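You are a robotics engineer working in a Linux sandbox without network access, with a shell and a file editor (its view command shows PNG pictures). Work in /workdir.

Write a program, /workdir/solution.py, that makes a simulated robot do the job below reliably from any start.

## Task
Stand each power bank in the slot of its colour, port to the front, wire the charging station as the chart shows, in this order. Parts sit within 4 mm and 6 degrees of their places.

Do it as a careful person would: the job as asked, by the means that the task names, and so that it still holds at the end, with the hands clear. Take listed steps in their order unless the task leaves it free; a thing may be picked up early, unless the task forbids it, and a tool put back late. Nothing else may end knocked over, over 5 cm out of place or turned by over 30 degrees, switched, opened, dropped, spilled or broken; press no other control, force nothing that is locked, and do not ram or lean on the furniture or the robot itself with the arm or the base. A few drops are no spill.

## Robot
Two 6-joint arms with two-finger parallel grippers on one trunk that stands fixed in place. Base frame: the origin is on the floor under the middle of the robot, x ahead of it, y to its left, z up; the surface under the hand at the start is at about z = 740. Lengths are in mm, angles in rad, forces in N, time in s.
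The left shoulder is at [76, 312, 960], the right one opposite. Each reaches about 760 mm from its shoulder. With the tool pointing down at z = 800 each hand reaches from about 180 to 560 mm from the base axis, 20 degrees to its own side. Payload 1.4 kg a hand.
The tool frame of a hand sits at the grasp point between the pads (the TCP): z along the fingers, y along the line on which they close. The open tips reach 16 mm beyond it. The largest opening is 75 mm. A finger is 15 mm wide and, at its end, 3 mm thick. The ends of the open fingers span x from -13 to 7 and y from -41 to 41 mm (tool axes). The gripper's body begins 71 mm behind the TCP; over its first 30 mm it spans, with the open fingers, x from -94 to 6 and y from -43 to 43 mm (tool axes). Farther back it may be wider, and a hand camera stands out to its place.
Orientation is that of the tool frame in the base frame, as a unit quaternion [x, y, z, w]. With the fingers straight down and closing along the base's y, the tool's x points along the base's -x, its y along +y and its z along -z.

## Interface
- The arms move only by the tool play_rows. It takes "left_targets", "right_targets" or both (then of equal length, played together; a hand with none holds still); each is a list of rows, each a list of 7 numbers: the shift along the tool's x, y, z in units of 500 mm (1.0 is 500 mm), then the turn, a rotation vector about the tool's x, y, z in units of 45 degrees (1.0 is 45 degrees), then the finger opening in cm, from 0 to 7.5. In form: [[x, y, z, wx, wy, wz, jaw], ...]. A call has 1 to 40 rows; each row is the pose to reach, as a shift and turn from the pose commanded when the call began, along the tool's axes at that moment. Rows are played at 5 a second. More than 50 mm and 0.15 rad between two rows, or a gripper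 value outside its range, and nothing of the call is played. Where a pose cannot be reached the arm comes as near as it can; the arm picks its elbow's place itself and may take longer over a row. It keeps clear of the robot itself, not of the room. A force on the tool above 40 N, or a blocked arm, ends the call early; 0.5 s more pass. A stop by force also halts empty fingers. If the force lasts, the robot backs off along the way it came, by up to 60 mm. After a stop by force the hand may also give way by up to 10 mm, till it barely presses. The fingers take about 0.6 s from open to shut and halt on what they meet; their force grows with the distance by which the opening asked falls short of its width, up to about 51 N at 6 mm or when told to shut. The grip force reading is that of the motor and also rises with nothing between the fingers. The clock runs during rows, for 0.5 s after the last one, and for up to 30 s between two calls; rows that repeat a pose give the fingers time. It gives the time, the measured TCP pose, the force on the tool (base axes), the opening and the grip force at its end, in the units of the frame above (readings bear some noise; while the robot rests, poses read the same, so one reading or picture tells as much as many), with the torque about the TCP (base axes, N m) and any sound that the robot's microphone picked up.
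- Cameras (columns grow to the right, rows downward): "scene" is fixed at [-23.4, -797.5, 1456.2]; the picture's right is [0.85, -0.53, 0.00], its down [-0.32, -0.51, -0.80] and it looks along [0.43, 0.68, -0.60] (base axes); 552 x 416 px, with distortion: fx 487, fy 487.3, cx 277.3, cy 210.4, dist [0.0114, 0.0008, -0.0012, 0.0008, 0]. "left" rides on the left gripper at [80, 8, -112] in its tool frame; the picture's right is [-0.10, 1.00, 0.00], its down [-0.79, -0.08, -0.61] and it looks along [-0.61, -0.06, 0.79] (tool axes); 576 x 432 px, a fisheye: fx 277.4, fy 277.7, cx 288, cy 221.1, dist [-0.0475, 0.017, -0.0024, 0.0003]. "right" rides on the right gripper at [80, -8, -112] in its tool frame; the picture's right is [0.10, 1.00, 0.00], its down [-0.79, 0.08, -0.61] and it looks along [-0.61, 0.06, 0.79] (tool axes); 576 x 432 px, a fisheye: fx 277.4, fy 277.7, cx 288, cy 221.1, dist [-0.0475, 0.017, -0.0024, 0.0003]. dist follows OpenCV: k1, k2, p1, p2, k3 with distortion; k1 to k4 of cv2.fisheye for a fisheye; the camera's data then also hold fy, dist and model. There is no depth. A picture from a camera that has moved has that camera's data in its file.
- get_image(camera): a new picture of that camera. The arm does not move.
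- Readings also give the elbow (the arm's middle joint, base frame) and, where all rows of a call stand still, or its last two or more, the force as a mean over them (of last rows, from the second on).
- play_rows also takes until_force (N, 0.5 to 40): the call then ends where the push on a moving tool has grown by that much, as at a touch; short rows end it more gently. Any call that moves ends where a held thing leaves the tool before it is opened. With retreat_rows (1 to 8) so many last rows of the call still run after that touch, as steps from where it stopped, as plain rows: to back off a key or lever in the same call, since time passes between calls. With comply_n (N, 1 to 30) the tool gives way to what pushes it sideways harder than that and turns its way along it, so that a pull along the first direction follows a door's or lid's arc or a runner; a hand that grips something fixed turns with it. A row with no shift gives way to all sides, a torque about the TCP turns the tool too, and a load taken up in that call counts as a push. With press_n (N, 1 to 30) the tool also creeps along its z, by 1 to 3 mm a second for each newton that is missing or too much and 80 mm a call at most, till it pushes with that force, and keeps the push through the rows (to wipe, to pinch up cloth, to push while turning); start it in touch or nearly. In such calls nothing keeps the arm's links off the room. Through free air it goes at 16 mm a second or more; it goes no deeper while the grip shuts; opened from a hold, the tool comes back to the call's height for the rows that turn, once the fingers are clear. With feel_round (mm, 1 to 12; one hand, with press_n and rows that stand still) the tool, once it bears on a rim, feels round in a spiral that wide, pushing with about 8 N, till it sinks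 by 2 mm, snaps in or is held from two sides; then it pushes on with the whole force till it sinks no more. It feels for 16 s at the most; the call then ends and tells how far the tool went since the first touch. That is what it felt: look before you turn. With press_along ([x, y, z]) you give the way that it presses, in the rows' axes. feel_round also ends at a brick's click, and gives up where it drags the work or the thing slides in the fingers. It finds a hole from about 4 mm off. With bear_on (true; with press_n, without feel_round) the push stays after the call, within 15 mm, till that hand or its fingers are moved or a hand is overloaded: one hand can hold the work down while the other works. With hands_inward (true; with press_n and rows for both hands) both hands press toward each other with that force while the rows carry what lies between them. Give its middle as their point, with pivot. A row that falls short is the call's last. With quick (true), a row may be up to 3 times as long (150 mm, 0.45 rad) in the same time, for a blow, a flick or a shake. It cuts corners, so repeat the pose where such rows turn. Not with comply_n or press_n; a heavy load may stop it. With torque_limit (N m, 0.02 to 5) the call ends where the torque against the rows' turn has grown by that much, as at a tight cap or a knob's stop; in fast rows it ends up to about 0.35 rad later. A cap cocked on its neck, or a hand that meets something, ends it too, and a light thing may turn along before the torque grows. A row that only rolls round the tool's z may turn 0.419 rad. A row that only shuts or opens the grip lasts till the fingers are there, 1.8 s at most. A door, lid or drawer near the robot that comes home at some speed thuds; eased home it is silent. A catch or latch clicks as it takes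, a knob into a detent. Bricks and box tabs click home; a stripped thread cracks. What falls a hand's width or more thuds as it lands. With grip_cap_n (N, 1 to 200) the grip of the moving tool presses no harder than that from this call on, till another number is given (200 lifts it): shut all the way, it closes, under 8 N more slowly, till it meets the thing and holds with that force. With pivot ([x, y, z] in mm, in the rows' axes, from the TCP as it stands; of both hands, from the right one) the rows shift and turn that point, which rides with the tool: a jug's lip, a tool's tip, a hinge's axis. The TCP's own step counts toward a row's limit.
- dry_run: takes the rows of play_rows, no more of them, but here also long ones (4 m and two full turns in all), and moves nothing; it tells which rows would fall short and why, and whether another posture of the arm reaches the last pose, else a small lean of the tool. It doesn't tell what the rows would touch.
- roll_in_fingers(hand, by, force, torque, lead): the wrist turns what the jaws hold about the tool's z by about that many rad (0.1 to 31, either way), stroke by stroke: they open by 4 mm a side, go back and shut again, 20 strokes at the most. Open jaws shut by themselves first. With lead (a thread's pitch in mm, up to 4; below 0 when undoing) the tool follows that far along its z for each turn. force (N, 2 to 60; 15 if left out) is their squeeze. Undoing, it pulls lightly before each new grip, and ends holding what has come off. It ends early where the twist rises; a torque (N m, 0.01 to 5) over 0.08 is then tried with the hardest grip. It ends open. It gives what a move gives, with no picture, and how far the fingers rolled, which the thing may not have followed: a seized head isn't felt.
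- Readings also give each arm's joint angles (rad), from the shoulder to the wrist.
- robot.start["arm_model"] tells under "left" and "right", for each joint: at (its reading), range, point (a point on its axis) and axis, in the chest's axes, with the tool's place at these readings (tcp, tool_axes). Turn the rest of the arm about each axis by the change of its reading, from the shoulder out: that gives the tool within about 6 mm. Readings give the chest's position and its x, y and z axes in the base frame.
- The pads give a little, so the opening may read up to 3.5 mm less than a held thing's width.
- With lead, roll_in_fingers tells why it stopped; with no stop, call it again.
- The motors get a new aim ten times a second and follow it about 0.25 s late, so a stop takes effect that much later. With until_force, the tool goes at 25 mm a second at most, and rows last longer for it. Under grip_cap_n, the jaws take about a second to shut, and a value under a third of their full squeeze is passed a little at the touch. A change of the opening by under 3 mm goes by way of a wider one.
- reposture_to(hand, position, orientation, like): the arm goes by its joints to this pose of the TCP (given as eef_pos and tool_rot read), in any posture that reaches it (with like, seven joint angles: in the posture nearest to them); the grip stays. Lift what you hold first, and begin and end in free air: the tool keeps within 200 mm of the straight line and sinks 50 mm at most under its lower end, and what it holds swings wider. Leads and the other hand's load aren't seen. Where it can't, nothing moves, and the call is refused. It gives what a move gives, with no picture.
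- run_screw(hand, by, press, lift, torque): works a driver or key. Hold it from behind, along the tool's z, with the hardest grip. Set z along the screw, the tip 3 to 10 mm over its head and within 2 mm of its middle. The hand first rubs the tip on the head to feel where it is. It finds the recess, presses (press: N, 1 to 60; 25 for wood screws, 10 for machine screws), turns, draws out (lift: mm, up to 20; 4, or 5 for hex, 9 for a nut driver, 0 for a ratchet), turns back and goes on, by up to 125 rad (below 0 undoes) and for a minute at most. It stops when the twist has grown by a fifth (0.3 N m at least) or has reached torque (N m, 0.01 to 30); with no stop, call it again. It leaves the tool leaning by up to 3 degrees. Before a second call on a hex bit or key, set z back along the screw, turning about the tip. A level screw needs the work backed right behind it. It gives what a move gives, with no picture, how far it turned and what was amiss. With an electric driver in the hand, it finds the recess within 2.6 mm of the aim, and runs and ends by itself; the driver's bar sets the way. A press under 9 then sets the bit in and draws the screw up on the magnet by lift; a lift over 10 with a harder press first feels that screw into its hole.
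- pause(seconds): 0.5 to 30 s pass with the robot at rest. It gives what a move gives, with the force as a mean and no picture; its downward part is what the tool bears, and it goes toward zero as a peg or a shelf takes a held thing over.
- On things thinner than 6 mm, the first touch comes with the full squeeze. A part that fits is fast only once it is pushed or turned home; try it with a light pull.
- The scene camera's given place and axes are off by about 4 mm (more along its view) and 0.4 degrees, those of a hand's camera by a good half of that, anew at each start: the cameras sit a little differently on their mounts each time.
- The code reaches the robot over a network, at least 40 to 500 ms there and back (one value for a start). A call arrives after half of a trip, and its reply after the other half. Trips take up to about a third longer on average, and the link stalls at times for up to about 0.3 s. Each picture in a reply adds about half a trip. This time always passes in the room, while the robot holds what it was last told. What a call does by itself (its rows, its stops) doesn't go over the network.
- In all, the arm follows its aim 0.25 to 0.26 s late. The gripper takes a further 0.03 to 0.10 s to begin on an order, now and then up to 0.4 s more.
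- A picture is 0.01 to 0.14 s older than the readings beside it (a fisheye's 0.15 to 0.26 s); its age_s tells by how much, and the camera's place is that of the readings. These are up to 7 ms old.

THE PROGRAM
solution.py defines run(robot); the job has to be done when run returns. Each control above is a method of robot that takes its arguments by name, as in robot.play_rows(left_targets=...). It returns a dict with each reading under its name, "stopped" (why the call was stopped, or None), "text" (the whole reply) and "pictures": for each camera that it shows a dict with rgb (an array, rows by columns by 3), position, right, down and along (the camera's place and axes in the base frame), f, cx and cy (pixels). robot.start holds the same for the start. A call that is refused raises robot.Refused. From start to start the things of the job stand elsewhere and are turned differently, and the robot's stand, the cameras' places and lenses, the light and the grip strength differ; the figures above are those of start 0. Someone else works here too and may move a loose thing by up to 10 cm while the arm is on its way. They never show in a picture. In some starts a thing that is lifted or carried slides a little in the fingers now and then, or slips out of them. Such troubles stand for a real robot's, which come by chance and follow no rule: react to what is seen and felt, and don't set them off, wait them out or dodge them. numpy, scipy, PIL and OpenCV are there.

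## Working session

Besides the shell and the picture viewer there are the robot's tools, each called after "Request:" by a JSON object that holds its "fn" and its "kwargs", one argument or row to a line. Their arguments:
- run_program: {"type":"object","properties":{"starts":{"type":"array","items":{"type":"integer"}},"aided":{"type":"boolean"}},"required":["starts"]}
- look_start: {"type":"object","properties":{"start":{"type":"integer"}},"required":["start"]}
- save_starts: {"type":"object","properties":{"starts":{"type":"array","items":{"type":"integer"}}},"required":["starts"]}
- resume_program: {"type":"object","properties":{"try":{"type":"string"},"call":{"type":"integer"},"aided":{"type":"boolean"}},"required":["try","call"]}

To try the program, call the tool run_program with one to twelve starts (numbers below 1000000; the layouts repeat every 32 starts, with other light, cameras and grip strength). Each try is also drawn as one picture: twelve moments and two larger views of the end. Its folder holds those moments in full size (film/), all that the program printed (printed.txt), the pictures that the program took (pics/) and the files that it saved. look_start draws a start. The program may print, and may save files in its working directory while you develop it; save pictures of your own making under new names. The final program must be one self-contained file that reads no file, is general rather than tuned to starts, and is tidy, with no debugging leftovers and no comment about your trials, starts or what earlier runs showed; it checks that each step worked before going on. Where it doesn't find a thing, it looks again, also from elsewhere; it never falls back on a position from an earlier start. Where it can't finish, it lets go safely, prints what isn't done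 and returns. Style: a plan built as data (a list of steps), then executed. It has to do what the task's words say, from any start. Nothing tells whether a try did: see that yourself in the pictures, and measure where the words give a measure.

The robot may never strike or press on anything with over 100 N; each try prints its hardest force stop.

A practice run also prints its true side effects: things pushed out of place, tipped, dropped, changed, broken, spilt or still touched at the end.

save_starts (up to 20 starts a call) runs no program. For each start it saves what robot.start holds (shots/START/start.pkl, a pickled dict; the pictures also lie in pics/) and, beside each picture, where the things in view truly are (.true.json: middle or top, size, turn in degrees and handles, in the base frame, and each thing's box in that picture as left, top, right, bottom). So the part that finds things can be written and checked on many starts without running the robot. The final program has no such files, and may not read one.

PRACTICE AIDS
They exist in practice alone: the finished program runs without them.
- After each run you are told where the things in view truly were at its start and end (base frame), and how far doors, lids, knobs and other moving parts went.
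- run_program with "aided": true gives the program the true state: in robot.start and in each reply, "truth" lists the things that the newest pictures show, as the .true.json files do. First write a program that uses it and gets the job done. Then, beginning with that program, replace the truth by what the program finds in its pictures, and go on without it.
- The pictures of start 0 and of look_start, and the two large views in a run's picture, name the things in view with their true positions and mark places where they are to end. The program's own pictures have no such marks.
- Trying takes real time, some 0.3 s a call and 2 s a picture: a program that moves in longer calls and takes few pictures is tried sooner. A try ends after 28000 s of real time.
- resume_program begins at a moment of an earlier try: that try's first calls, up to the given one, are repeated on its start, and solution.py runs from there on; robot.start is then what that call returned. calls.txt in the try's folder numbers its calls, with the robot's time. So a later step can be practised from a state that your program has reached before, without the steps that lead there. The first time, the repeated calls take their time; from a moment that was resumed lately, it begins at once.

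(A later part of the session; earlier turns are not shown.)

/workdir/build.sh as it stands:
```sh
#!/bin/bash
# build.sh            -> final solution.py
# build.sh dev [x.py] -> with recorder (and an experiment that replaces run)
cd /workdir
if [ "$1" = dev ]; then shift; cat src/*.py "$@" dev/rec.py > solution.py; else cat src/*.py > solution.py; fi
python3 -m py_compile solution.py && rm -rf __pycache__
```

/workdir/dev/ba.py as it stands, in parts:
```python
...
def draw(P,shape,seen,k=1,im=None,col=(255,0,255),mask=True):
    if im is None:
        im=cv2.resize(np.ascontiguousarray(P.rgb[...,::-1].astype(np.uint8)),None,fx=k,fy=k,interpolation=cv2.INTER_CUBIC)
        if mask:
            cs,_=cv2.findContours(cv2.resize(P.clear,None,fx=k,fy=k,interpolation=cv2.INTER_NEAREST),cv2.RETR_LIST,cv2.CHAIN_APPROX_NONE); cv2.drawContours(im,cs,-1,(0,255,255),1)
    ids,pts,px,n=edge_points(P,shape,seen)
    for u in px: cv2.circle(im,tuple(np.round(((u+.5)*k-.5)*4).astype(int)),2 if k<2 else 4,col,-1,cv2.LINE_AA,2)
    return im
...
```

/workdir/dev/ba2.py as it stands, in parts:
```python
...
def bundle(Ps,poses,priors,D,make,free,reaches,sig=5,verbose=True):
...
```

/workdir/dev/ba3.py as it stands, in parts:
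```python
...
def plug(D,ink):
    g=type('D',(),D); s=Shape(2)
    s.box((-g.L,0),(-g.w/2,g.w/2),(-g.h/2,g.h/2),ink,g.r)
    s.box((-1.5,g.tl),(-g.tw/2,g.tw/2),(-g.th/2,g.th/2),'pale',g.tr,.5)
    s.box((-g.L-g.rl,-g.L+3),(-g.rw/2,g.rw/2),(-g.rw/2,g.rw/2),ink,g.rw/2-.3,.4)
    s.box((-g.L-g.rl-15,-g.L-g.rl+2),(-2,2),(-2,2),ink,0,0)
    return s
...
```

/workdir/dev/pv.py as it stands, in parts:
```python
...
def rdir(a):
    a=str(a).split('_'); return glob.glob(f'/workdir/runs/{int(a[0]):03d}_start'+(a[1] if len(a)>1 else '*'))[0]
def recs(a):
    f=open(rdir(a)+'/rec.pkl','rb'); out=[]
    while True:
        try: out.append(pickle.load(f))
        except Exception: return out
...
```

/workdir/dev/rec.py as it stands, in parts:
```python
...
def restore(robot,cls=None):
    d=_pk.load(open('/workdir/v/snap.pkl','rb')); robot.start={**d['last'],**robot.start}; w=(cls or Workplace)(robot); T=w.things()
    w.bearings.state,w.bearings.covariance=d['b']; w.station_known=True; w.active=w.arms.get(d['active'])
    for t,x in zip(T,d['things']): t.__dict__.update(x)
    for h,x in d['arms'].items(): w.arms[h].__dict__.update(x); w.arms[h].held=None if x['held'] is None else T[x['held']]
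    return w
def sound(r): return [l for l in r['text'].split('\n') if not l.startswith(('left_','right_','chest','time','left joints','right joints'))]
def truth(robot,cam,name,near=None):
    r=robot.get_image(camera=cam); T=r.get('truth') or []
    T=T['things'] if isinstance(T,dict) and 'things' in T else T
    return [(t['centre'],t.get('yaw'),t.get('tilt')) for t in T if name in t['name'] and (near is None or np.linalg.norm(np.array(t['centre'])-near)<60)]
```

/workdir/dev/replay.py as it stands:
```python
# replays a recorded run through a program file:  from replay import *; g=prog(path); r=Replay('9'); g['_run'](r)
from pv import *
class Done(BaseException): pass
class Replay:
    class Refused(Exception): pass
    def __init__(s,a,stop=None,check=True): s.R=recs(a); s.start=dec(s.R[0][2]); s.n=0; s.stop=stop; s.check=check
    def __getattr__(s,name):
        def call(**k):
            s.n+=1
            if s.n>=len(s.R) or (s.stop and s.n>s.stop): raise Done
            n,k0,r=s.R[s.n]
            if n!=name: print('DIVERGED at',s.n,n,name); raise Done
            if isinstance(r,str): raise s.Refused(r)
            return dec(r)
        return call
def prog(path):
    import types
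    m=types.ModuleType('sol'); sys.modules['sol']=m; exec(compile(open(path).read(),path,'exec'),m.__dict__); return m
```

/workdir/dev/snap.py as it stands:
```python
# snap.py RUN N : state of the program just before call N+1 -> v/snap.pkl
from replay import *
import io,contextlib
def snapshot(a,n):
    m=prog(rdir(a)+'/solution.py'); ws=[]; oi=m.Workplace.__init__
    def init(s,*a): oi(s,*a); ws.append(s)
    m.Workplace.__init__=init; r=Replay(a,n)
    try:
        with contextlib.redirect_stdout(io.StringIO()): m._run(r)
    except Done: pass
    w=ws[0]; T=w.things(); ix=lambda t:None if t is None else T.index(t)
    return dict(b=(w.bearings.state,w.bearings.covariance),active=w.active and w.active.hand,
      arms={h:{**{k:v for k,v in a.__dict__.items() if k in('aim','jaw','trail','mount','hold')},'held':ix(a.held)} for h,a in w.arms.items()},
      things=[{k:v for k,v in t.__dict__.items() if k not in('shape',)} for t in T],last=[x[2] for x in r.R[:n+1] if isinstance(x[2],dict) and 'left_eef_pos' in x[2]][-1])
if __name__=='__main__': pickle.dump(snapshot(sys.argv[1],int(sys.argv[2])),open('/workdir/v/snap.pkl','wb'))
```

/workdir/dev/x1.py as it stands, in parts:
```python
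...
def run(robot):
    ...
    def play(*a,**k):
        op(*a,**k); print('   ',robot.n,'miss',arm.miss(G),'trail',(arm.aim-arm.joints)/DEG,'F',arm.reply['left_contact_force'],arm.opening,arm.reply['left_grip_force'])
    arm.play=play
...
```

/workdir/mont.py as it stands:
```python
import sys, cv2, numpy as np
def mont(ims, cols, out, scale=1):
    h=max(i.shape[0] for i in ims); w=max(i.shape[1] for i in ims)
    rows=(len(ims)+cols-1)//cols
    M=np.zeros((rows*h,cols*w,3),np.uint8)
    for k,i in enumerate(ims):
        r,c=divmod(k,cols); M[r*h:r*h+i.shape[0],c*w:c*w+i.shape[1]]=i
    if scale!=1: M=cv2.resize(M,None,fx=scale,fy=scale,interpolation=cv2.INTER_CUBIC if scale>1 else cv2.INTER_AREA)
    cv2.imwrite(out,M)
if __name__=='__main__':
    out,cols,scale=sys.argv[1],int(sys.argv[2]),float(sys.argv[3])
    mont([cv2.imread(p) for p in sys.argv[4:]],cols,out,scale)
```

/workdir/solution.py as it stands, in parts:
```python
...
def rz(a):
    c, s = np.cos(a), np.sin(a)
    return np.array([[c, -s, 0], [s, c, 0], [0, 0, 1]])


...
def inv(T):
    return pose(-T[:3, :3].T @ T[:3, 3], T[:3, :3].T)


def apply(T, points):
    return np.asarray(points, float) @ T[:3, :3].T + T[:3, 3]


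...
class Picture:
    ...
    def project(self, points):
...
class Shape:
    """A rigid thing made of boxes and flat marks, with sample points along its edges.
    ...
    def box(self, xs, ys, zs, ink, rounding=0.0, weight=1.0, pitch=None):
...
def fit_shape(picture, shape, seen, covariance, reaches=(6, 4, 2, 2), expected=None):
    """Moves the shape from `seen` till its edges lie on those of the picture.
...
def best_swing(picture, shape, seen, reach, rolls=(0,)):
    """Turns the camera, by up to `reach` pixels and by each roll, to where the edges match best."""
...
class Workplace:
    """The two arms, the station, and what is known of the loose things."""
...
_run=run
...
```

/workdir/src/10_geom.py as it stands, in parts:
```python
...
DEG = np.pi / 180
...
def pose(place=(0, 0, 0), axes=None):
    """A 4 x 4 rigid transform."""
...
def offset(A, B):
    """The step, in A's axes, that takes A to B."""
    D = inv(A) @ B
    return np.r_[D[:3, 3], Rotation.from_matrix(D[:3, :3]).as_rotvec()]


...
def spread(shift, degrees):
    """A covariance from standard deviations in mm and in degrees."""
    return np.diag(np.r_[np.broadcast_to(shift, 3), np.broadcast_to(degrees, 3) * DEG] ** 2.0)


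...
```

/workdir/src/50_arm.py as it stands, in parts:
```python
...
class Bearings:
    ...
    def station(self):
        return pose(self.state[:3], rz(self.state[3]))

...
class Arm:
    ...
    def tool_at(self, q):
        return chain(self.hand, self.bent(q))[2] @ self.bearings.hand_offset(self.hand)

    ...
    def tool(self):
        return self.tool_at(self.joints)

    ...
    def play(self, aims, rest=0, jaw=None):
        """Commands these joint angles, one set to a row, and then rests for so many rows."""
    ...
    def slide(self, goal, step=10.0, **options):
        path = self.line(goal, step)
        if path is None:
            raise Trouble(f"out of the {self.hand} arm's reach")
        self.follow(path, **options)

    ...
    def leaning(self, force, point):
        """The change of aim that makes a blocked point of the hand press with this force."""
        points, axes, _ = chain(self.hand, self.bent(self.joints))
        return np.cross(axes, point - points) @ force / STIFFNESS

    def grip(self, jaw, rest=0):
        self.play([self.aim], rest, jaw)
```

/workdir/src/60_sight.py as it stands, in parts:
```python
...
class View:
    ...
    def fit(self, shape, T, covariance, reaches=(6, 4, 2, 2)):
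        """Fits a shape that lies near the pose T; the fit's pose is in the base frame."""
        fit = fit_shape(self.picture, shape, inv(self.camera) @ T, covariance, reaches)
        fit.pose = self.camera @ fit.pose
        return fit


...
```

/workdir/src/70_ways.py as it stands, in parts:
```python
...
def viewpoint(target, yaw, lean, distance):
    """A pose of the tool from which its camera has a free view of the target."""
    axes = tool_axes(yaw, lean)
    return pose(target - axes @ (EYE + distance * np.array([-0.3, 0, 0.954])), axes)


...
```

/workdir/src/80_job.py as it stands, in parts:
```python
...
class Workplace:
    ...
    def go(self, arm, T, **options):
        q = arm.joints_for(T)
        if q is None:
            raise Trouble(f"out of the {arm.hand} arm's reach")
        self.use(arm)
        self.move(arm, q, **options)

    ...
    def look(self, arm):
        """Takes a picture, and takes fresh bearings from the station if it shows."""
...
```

Request:
{"fn": "resume_program", "kwargs": {
  "try": "009_start0",
  "call": 60,
  "aided": true
}}

```text
start 0: the program ran to its end; ended at 113 s after 9 calls; force stops 0; side effects: station red lead a is still touched; picture: runs/012_start0/film.png
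truly, at the start (base frame, mm): power bank middle [499.0, 347.0, 768.0], turned -74.0 degrees; power bank middle [460.0, 429.0, 768.0], turned 89.0 degrees; power bank middle [503.0, 289.0, 768.0], turned -94.0 degrees; red lead middle [358.0, 272.0, 742.0]; large plug middle [298.0, 192.0, 744.0], turned 155.0 degrees; small plug middle [334.0, 176.0, 744.0], turned 155.0 degrees; green lead middle [248.0, -351.0, 742.0]; large plug middle [303.0, -268.0, 744.0], turned -22.0 degrees; small plug middle [266.0, -254.0, 744.0], turned -22.0 degrees; blue lead middle [591.0, 350.0, 742.0]; large plug middle [610.0, 252.0, 744.0], turned -157.0 degrees; yellow lead middle [488.0, -461.0, 742.0]; large plug middle [516.0, -366.0, 744.0], turned -5.0 degrees; small plug middle [476.0, -364.0, 744.0], turned -5.0 degrees; black lead middle [606.0, -523.0, 742.0]; round plug middle [586.0, -426.0, 745.0], turned 23.0 degrees
truly, at the end (base frame, mm): power bank middle [499.0, 347.0, 768.0], turned -74.0 degrees; power bank middle [460.0, 429.0, 768.0], turned 89.0 degrees; power bank middle [503.0, 289.0, 768.0], turned -94.0 degrees; red lead middle [325.0, 44.0, 751.0]; large plug middle [442.0, 36.0, 773.0], turned -90.0 degrees; small plug middle [362.0, 145.0, 744.0], turned -42.0 degrees; green lead middle [248.0, -351.0, 742.0]; large plug middle [303.0, -268.0, 744.0], turned -22.0 degrees; small plug middle [266.0, -254.0, 744.0], turned -22.0 degrees; blue lead middle [591.0, 350.0, 742.0]; small plug middle [647.0, 269.0, 744.0], turned -157.0 degrees; yellow lead middle [488.0, -461.0, 742.0]; large plug middle [516.0, -366.0, 744.0], turned -5.0 degrees; small plug middle [476.0, -364.0, 744.0], turned -5.0 degrees; black lead middle [606.0, -523.0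, 742.0]; round plug middle [586.0, -426.0, 745.0], turned 23.0 degrees
start [ 4.94  1.91 -0.92  0.67  0.94 -0.35] [-7.5, 4.7, 3.8] [] [([440.0, 36.0, 773.0], -90.0, 88)]
6 [ 6.59  2.37  0.6   0.75  0.63 -0.11] [-3.9, -0.1, -0.7] [] [([440.0, 36.0, 773.0], -90.0, 88)]
9 [7.8  2.82 1.12 0.72 0.45 0.03] [-6.2, -0.2, -3.1] [] [([441.0, 36.0, 773.0], -90.0, 88)]
11 [8.89 3.   1.31 0.61 0.24 0.13] [-5.8, 0.9, -6.2] [] [([441.0, 36.0, 773.0], -90.0, 88)]
STOPPED 8 stopped in row 4 (left hand): the arm was blocked; the commanded pose is now the measured one
Traceback (most recent call last):
  File "solution.py", line 1226, in run
    try: _run(_Rec(robot))
         ~~~~^^^^^^^^^^^^^
  File "solution.py", line 1188, in run
    push(F); rep(F)
    ~~~~^^^
  File "solution.py", line 1186, in push
    def push(F,side=0,up=0,rest=2): arm.play(np.linspace(arm.aim,arm.joints+arm.leaning(port[:3,:3]@[F,side,up],port[:3,3]),3)[1:],rest)
                                    ~~~~~~~~^^^^^^^^^^^^^^^^^^^^^^^^^^^^^^^^^^^^^^^^^^^^^^^^^^^^^^^^^^^^^^^^^^^^^^^^^^^^^^^^^^^^^^^^^^^^
  File "solution.py", line 698, in play
    raise Trouble(f"the {self.hand} arm was stopped: {reason}")
<run_path>.Trouble: the left arm was stopped: stopped in row 4 (left hand): the arm was blocked; the commanded pose is now the measured one

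cpu 0
```

```bash
cd /workdir; cat > dev/x2.py <<'E'
def run(robot):
    w=restore(robot); arm=w.arms['left']; plug=arm.held; port=w.station@pose((0,76,32))
    def rep(tag,t=True): print(tag,offset(port@pose((-21,0,0)),arm.tool_at(arm.motors)@arm.hold)*[1,1,1,57,57,57],arm.reply['left_contact_force'],sound(arm.reply),t and truth(robot,'left','plug',port[:3,3]))
    rep('start')
    def aim(F,side=0,up=0): return arm.joints+arm.leaning(port[:3,:3]@[F,side,up],port[:3,3])
    def push(F,side=0,up=0,rest=2): arm.play(np.linspace(arm.aim,aim(F,side,up),3)[1:],rest)
    push(0); rep(0)
    for F in(14,18,22,26):
        try: arm.play([aim(F),aim(F),aim(0)],2)
        except Trouble as e: print(e)
        rep(F)
        v=w.look(arm); rep('look',False); f=v.fit(plug.shape,arm.tool@arm.hold,spread((3,.5,2),(1,4,1)),(5,3,2,2)); print('   inhand',offset(arm.tool@arm.hold,f.pose)*[1,1,1,57,57,57],'port',offset(port@pose((-21,0,0)),f.pose)*[1,1,1,57,57,57])
    for F in(-3,-5,0):
        push(F); rep(F)
    arm.grip(26,2); rep('open'); arm.held=None
    arm.slide(pose((-15,0,30))@arm.tool,6); w.look(arm)
    for yaw,lean,d in((0,10,215),(-50,10,220)):
        w.go(arm,viewpoint(port[:3,3],yaw*DEG,lean*DEG,d),jaw=75); w.look(arm)
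E
./build.sh dev dev/x2.py
```

```text
(no output)
```

Request:
{"fn": "resume_program", "kwargs": {
  "try": "009_start0",
  "call": 60,
  "aided": true
}}

```text
start 0: the program ran to its end; ended at 141 s after 29 calls; force stops 0; side effects: none; picture: runs/013_start0/film.png
truly, at the start (base frame, mm): power bank middle [499.0, 347.0, 768.0], turned -74.0 degrees; power bank middle [460.0, 429.0, 768.0], turned 89.0 degrees; power bank middle [503.0, 289.0, 768.0], turned -94.0 degrees; red lead middle [358.0, 272.0, 742.0]; large plug middle [298.0, 192.0, 744.0], turned 155.0 degrees; small plug middle [334.0, 176.0, 744.0], turned 155.0 degrees; green lead middle [248.0, -351.0, 742.0]; large plug middle [303.0, -268.0, 744.0], turned -22.0 degrees; small plug middle [266.0, -254.0, 744.0], turned -22.0 degrees; blue lead middle [591.0, 350.0, 742.0]; large plug middle [610.0, 252.0, 744.0], turned -157.0 degrees; yellow lead middle [488.0, -461.0, 742.0]; large plug middle [516.0, -366.0, 744.0], turned -5.0 degrees; small plug middle [476.0, -364.0, 744.0], turned -5.0 degrees; black lead middle [606.0, -523.0, 742.0]; round plug middle [586.0, -426.0, 745.0], turned 23.0 degrees
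truly, at the end (base frame, mm): power bank middle [499.0, 347.0, 768.0], turned -74.0 degrees; power bank middle [460.0, 429.0, 768.0], turned 89.0 degrees; power bank middle [503.0, 289.0, 768.0], turned -94.0 degrees; red lead middle [330.0, 42.0, 750.0]; large plug middle [447.0, 36.0, 772.0], turned -90.0 degrees; small plug middle [362.0, 145.0, 744.0], turned -40.0 degrees; green lead middle [248.0, -351.0, 742.0]; large plug middle [303.0, -268.0, 744.0], turned -22.0 degrees; small plug middle [266.0, -254.0, 744.0], turned -22.0 degrees; blue lead middle [591.0, 350.0, 742.0]; large plug middle [610.0, 252.0, 744.0], turned -157.0 degrees; small plug middle [647.0, 269.0, 744.0], turned -157.0 degrees; yellow lead middle [488.0, -461.0, 742.0]; large plug middle [516.0, -366.0, 744.0], turned -5.0 degrees; small plug middle [476.0, -364.0, 744.0], turned -5.0 degrees; black lead middle [606.0, -523.0, 742.0]
start [ 4.94  1.91 -0.92  0.67  0.94 -0.35] [-7.5, 4.7, 3.8] [] [([440.0, 36.0, 773.0], -90.0, 88)]
0 [ 3.89  0.47 -0.21  0.71  0.88 -0.57] [-0.1, -0.1, 1.8] [] [([440.0, 36.0, 773.0], -90.0, 88)]
14 [ 5.24 -0.26 -0.07  0.5   0.61 -0.53] [0.2, 0.9, -1.0] [] [([442.0, 36.0, 773.0], -90.0, 88)]
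look [ 5.3  -0.42 -0.21  0.41  0.61 -0.52] [0.2, 0.9, -1.0] [] False
   inhand [ 0.34  0.03 -0.16  0.04  0.04 -0.04] port [ 5.73 -0.37 -0.37  0.45  0.64 -0.55]
18 [10.1  -0.37 -0.72  0.06 -0.29 -0.12] [1.4, -0.7, 1.4] ['heard: snap'] [([447.0, 36.0, 772.0], -89.0, 89)]
look [ 9.86 -0.9  -0.53  0.   -0.27 -0.19] [1.4, -0.7, 1.4] ['heard: snap'] False
   inhand [ 0.32  0.13 -0.19  0.04 -0.08 -0.09] port [10.68 -0.26 -0.78  0.05 -0.39 -0.2 ]
22 [10.86  0.33 -0.71 -0.04 -0.3   0.  ] [-1.9, 1.1, 1.2] [] [([447.0, 36.0, 772.0], -89.0, 89)]
look [10.27 -0.46 -0.65 -0.03 -0.29 -0.14] [-1.9, 1.1, 1.2] [] False
   inhand [ 0.28  0.1  -0.18 -0.06  0.38 -0.04] port [10.71 -0.11 -0.83 -0.09  0.09 -0.15]
26 [10.66  0.06 -0.65 -0.04 -0.29 -0.06] [-0.9, -0.2, 2.4] [] [([447.0, 36.0, 772.0], -90.0, 89)]
look [10.31 -0.35 -0.65 -0.02 -0.27 -0.16] [-0.9, -0.2, 2.4] [] False
   inhand [ 0.34  0.05 -0.17 -0.04  0.07 -0.03] port [10.72 -0.21 -0.82 -0.05 -0.2  -0.17]
-3 [ 8.35 -2.27 -1.07 -0.09 -0.01 -0.62] [1.9, -0.8, 1.7] [] [([447.0, 36.0, 772.0], -90.0, 89)]
-5 [ 7.16 -2.99 -1.39 -0.07  0.12 -0.78] [4.4, -0.3, 1.0] [] [([447.0, 36.0, 772.0], -90.0, 89)]
0 [10.1  -0.24 -0.56  0.08 -0.22 -0.27] [0.1, 0.1, -1.5] [] [([447.0, 36.0, 772.0], -90.0, 89)]
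open [ 9.89 -0.46 -0.56  0.1  -0.23 -0.31] [-0.7, 0.3, -0.2] [] [([447.0, 36.0, 772.0], -90.0, 89)]
cpu 1
```

```bash
cd /workdir
python3 dev/pv.py 13 3 2.5 170,60,420,250 25-29; cd dev; python3 -c "
from pv import *
R=recs(13); print([ (k,v) for r in R if isinstance(r[2],dict) and 'snap' in r[2]['text'] for k,v in r[2].items() if 'left' not in k and 'right' not in k and k not in('text','truth')])"
```

```text
[('stopped', None), ('time', 112.1), ('chest position', [0.1, 0.0, 959.9]), ('chest axes', [[1.0, 0.0, 0.0], [0.0, 1.0, 0.0], [0.0, 0.0, 1.0]]), ('heard', 'snap'), ('pictures', {})]
```

View /workdir/v/a.png

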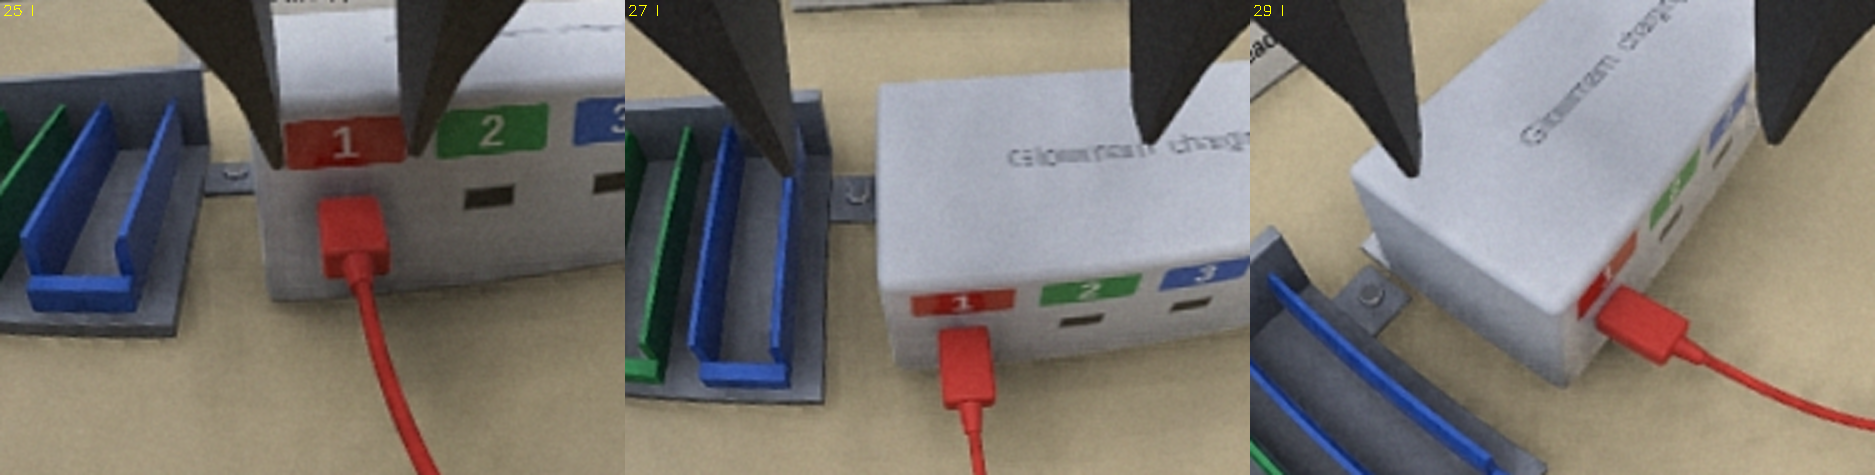

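```bash
cd /workdir/dev; cat > views.py <<'E'
from replay import *
import io,contextlib
def views(a,snap=None):
    """replay and collect (call number, View, arm-tool, station, opening)"""
    m=prog(rdir(a)+'/solution.py'); r=Replay(a); out=[]; ol=m.Workplace.look
    def look(s,arm,*a,**k):
        v=ol(s,arm,*a,**k); v.n=r.n; v.tool=arm.tool; v.W=s.station; v.opening=arm.opening; v.hold=arm.hold; v.hand=arm.hand; out.append(v); return v
    m.Workplace.look=look
    try:
        with contextlib.redirect_stdout(io.StringIO()): m._run(r)
    except Done: pass
    return {v.n:v for v in out}
E
cat > t2.py <<'E'
from ba2 import *
from views import views
A=views(9); B=views(13)
def plug(D,ink):
    g=type('D',(),D); s=Shape(1.5)
    s.box((-g.L,0),(-g.w/2,g.w/2),(-g.h/2,g.h/2),ink,g.r)
    s.box((-1.5,g.tl),(-g.tw/2,g.tw/2),(-g.th/2,g.th/2),'pale',.4,.3*(g.tl>1))
    s.box((-g.L-g.rl,-g.L+3),(-g.rw/2,g.rw/2),(-g.rw/2,g.rw/2),ink,g.rw/2-.3,.4)
    s.box((-g.L-g.rl-15,-g.L-g.rl+2),(-2,2),(-2,2),ink,0,0)
    return s
D=dict(L=26,w=16,h=9,r=2,tl=0,tw=12,th=4.5,rl=10,rw=6)
Ps=[];poses=[];pri=[];ims=[]
for n in(25,27,29):
    v=B[n]; s=inv(v.camera)@v.W@pose((0,76,32)); f=fit_shape(v.picture,plug(D,'red'),s,spread((2,1,1),1),(4,3,2,2)); print(n,f.share,offset(s,f.pose))
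    Ps.append(v.picture); poses.append(f.pose); pri.append((s,spread((.3,.4,.3),1)))
D=bundle(Ps,poses,pri,D,lambda D:plug(D,'red'),['L','w','h','r','rw'],[3]*4+[2]*8,verbose=False)
for P,T,p in zip(Ps,poses,pri):
    print(offset(p[0],T)); u=P.project(apply(T,[-12,0,0])).astype(int); ims.append(draw(P,plug(D,'red'),T,6,mask=False)[u[1]*6-240:u[1]*6+240,u[0]*6-240:u[0]*6+240])
for name,D,c in(('large',dict(D,tl=10),(295.4,188.7)),('small',dict(D,w=13,tl=8,tw=8.3,th=2.6),(331,173))):
  Ps=[];poses=[];pri=[]
  for n in(4,11,13,15,17,20,22):
    if n not in A: continue
    v=A[n]; s=inv(v.camera)@pose((*c,744.5),rz(-115*DEG))@pose((13,0,0)); C=spread((5,5,1),(1,1,3)); f=fit_shape(v.picture,plug(D,'red'),best_swing(v.picture,plug(D,'red'),s,8),C,(4,3,2,2),s); print(n,round(f.share,2),end=' ')
    if f.share>.6: Ps.append(v.picture); poses.append(f.pose); pri.append((s,C))
  D=bundle(Ps,poses,pri,D,lambda D:plug(D,'red'),['L','w','h','r','tl','tw'],[3]*4+[2]*8,verbose=False)
  for P,T in list(zip(Ps,poses))[:3]:
    u=P.project(apply(T,[-12,0,0])).astype(int); ims.append(np.pad(draw(P,plug(D,'red'),T,6,mask=False),((240,240),(240,240),(0,0)))[u[1]*6:u[1]*6+480,u[0]*6:u[0]*6+480])
mont(ims,3,'/workdir/v/a.png')
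E
python3 t2.py 2>&1 | grep -v -e Warn -e "angles = "
```

```text
25 0.9757088758484695 [ 1.15  0.16 -0.35 -0.    0.   -0.  ]
27 0.9957238226845785 [ 0.53  0.52 -0.14 -0.   -0.   -0.  ]
29 0.993961231777746 [ 0.25 -0.18  0.05  0.   -0.   -0.  ]

L=25.55(0.37), w=15.51(0.21), h=8.67(0.90), r=1.31(0.85), rw=6.06(0.56)
[ 0.09  0.23  0.08 -0.    0.   -0.  ]
[ 0.13  0.48  0.07  0.    0.   -0.  ]
[ 0.03 -0.1   0.05  0.    0.    0.  ]
4 0.86 11 0.0 13 0.96 15 0.0 17 0.91 20 0.94 22 0.89 
L=25.88(0.75), w=15.96(0.31), h=10.02(0.91), r=2.69(1.08), tl=8.01(0.76), tw=11.79(1.09)
4 0.89 11 0.0 13 0.97 15 0.98 17 0.93 20 0.93 22 0.94 
L=25.87(0.72), w=12.93(0.29), h=9.12(0.88), r=2.17(0.95), tl=5.27(1.04), tw=7.26(1.40)
```

View /workdir/v/a.png

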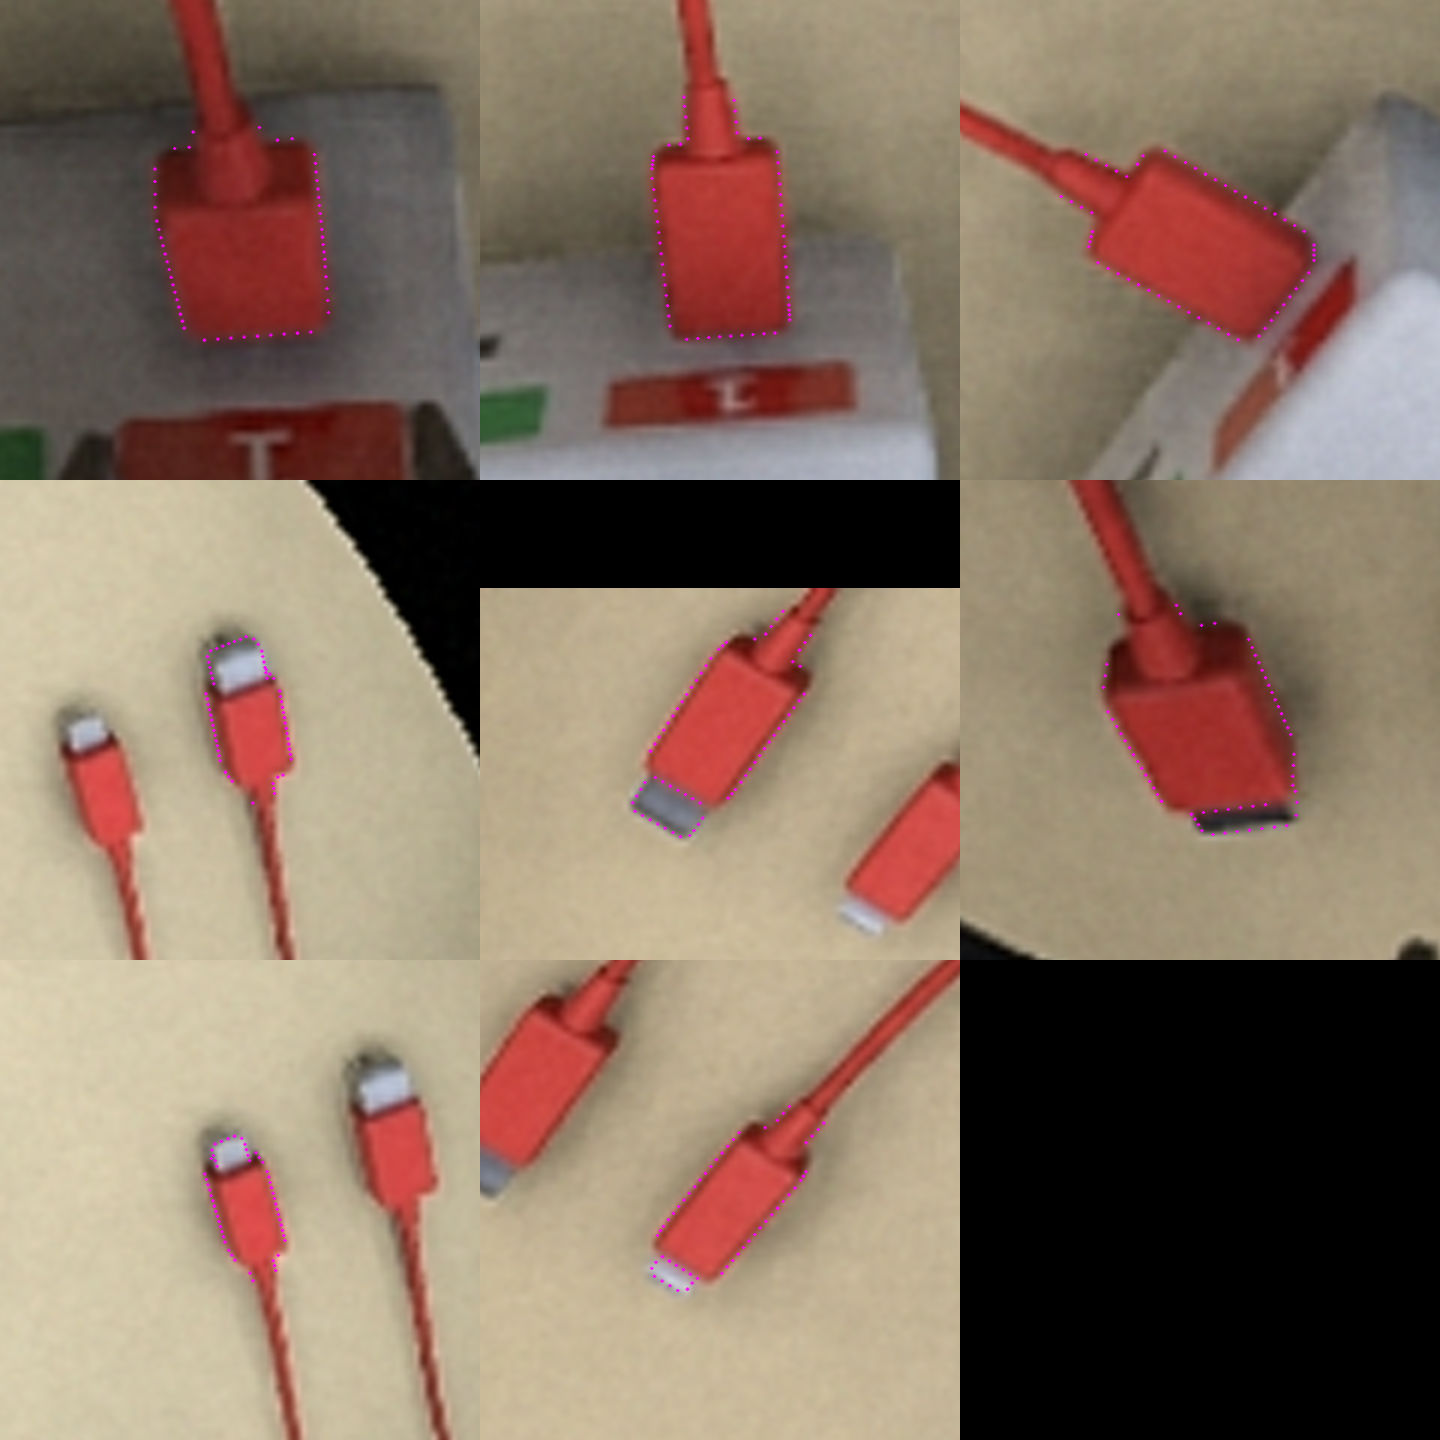

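```bash
cd /workdir; ls; ls src dev runs; wc -l src/*
```

```text
build.sh
dev
mont.py
pics
runs
shots
solution.py
src
start0
v
dev:
ba.py
ba2.py
ba3.py
cal.py
cal2.py
cam.py
e1.py
e2.py
e3.py
e4.py
e5.py
far.py
fing.py
lay.py
pv.py
rec.py
replay.py
snap.py
t1.py
t2.py
views.py
vw.py
x1.py
x2.py
xlib.py

runs:
003_start4
004_start0
005_start0
006_start1
006_start10
006_start18
006_start6
007_start0
008_start0
009_start0
010_start0
011_start0
012_start0
013_start0

src:
00_head.py
10_geom.py
20_picture.py
30_shape.py
40_things.py
50_arm.py
60_sight.py
70_ways.py
80_job.py
   10 src/00_head.py
   86 src/10_geom.py
   84 src/20_picture.py
  172 src/30_shape.py
  124 src/40_things.py
  290 src/50_arm.py
  160 src/60_sight.py
  104 src/70_ways.py
  151 src/80_job.py
 1181 total
```

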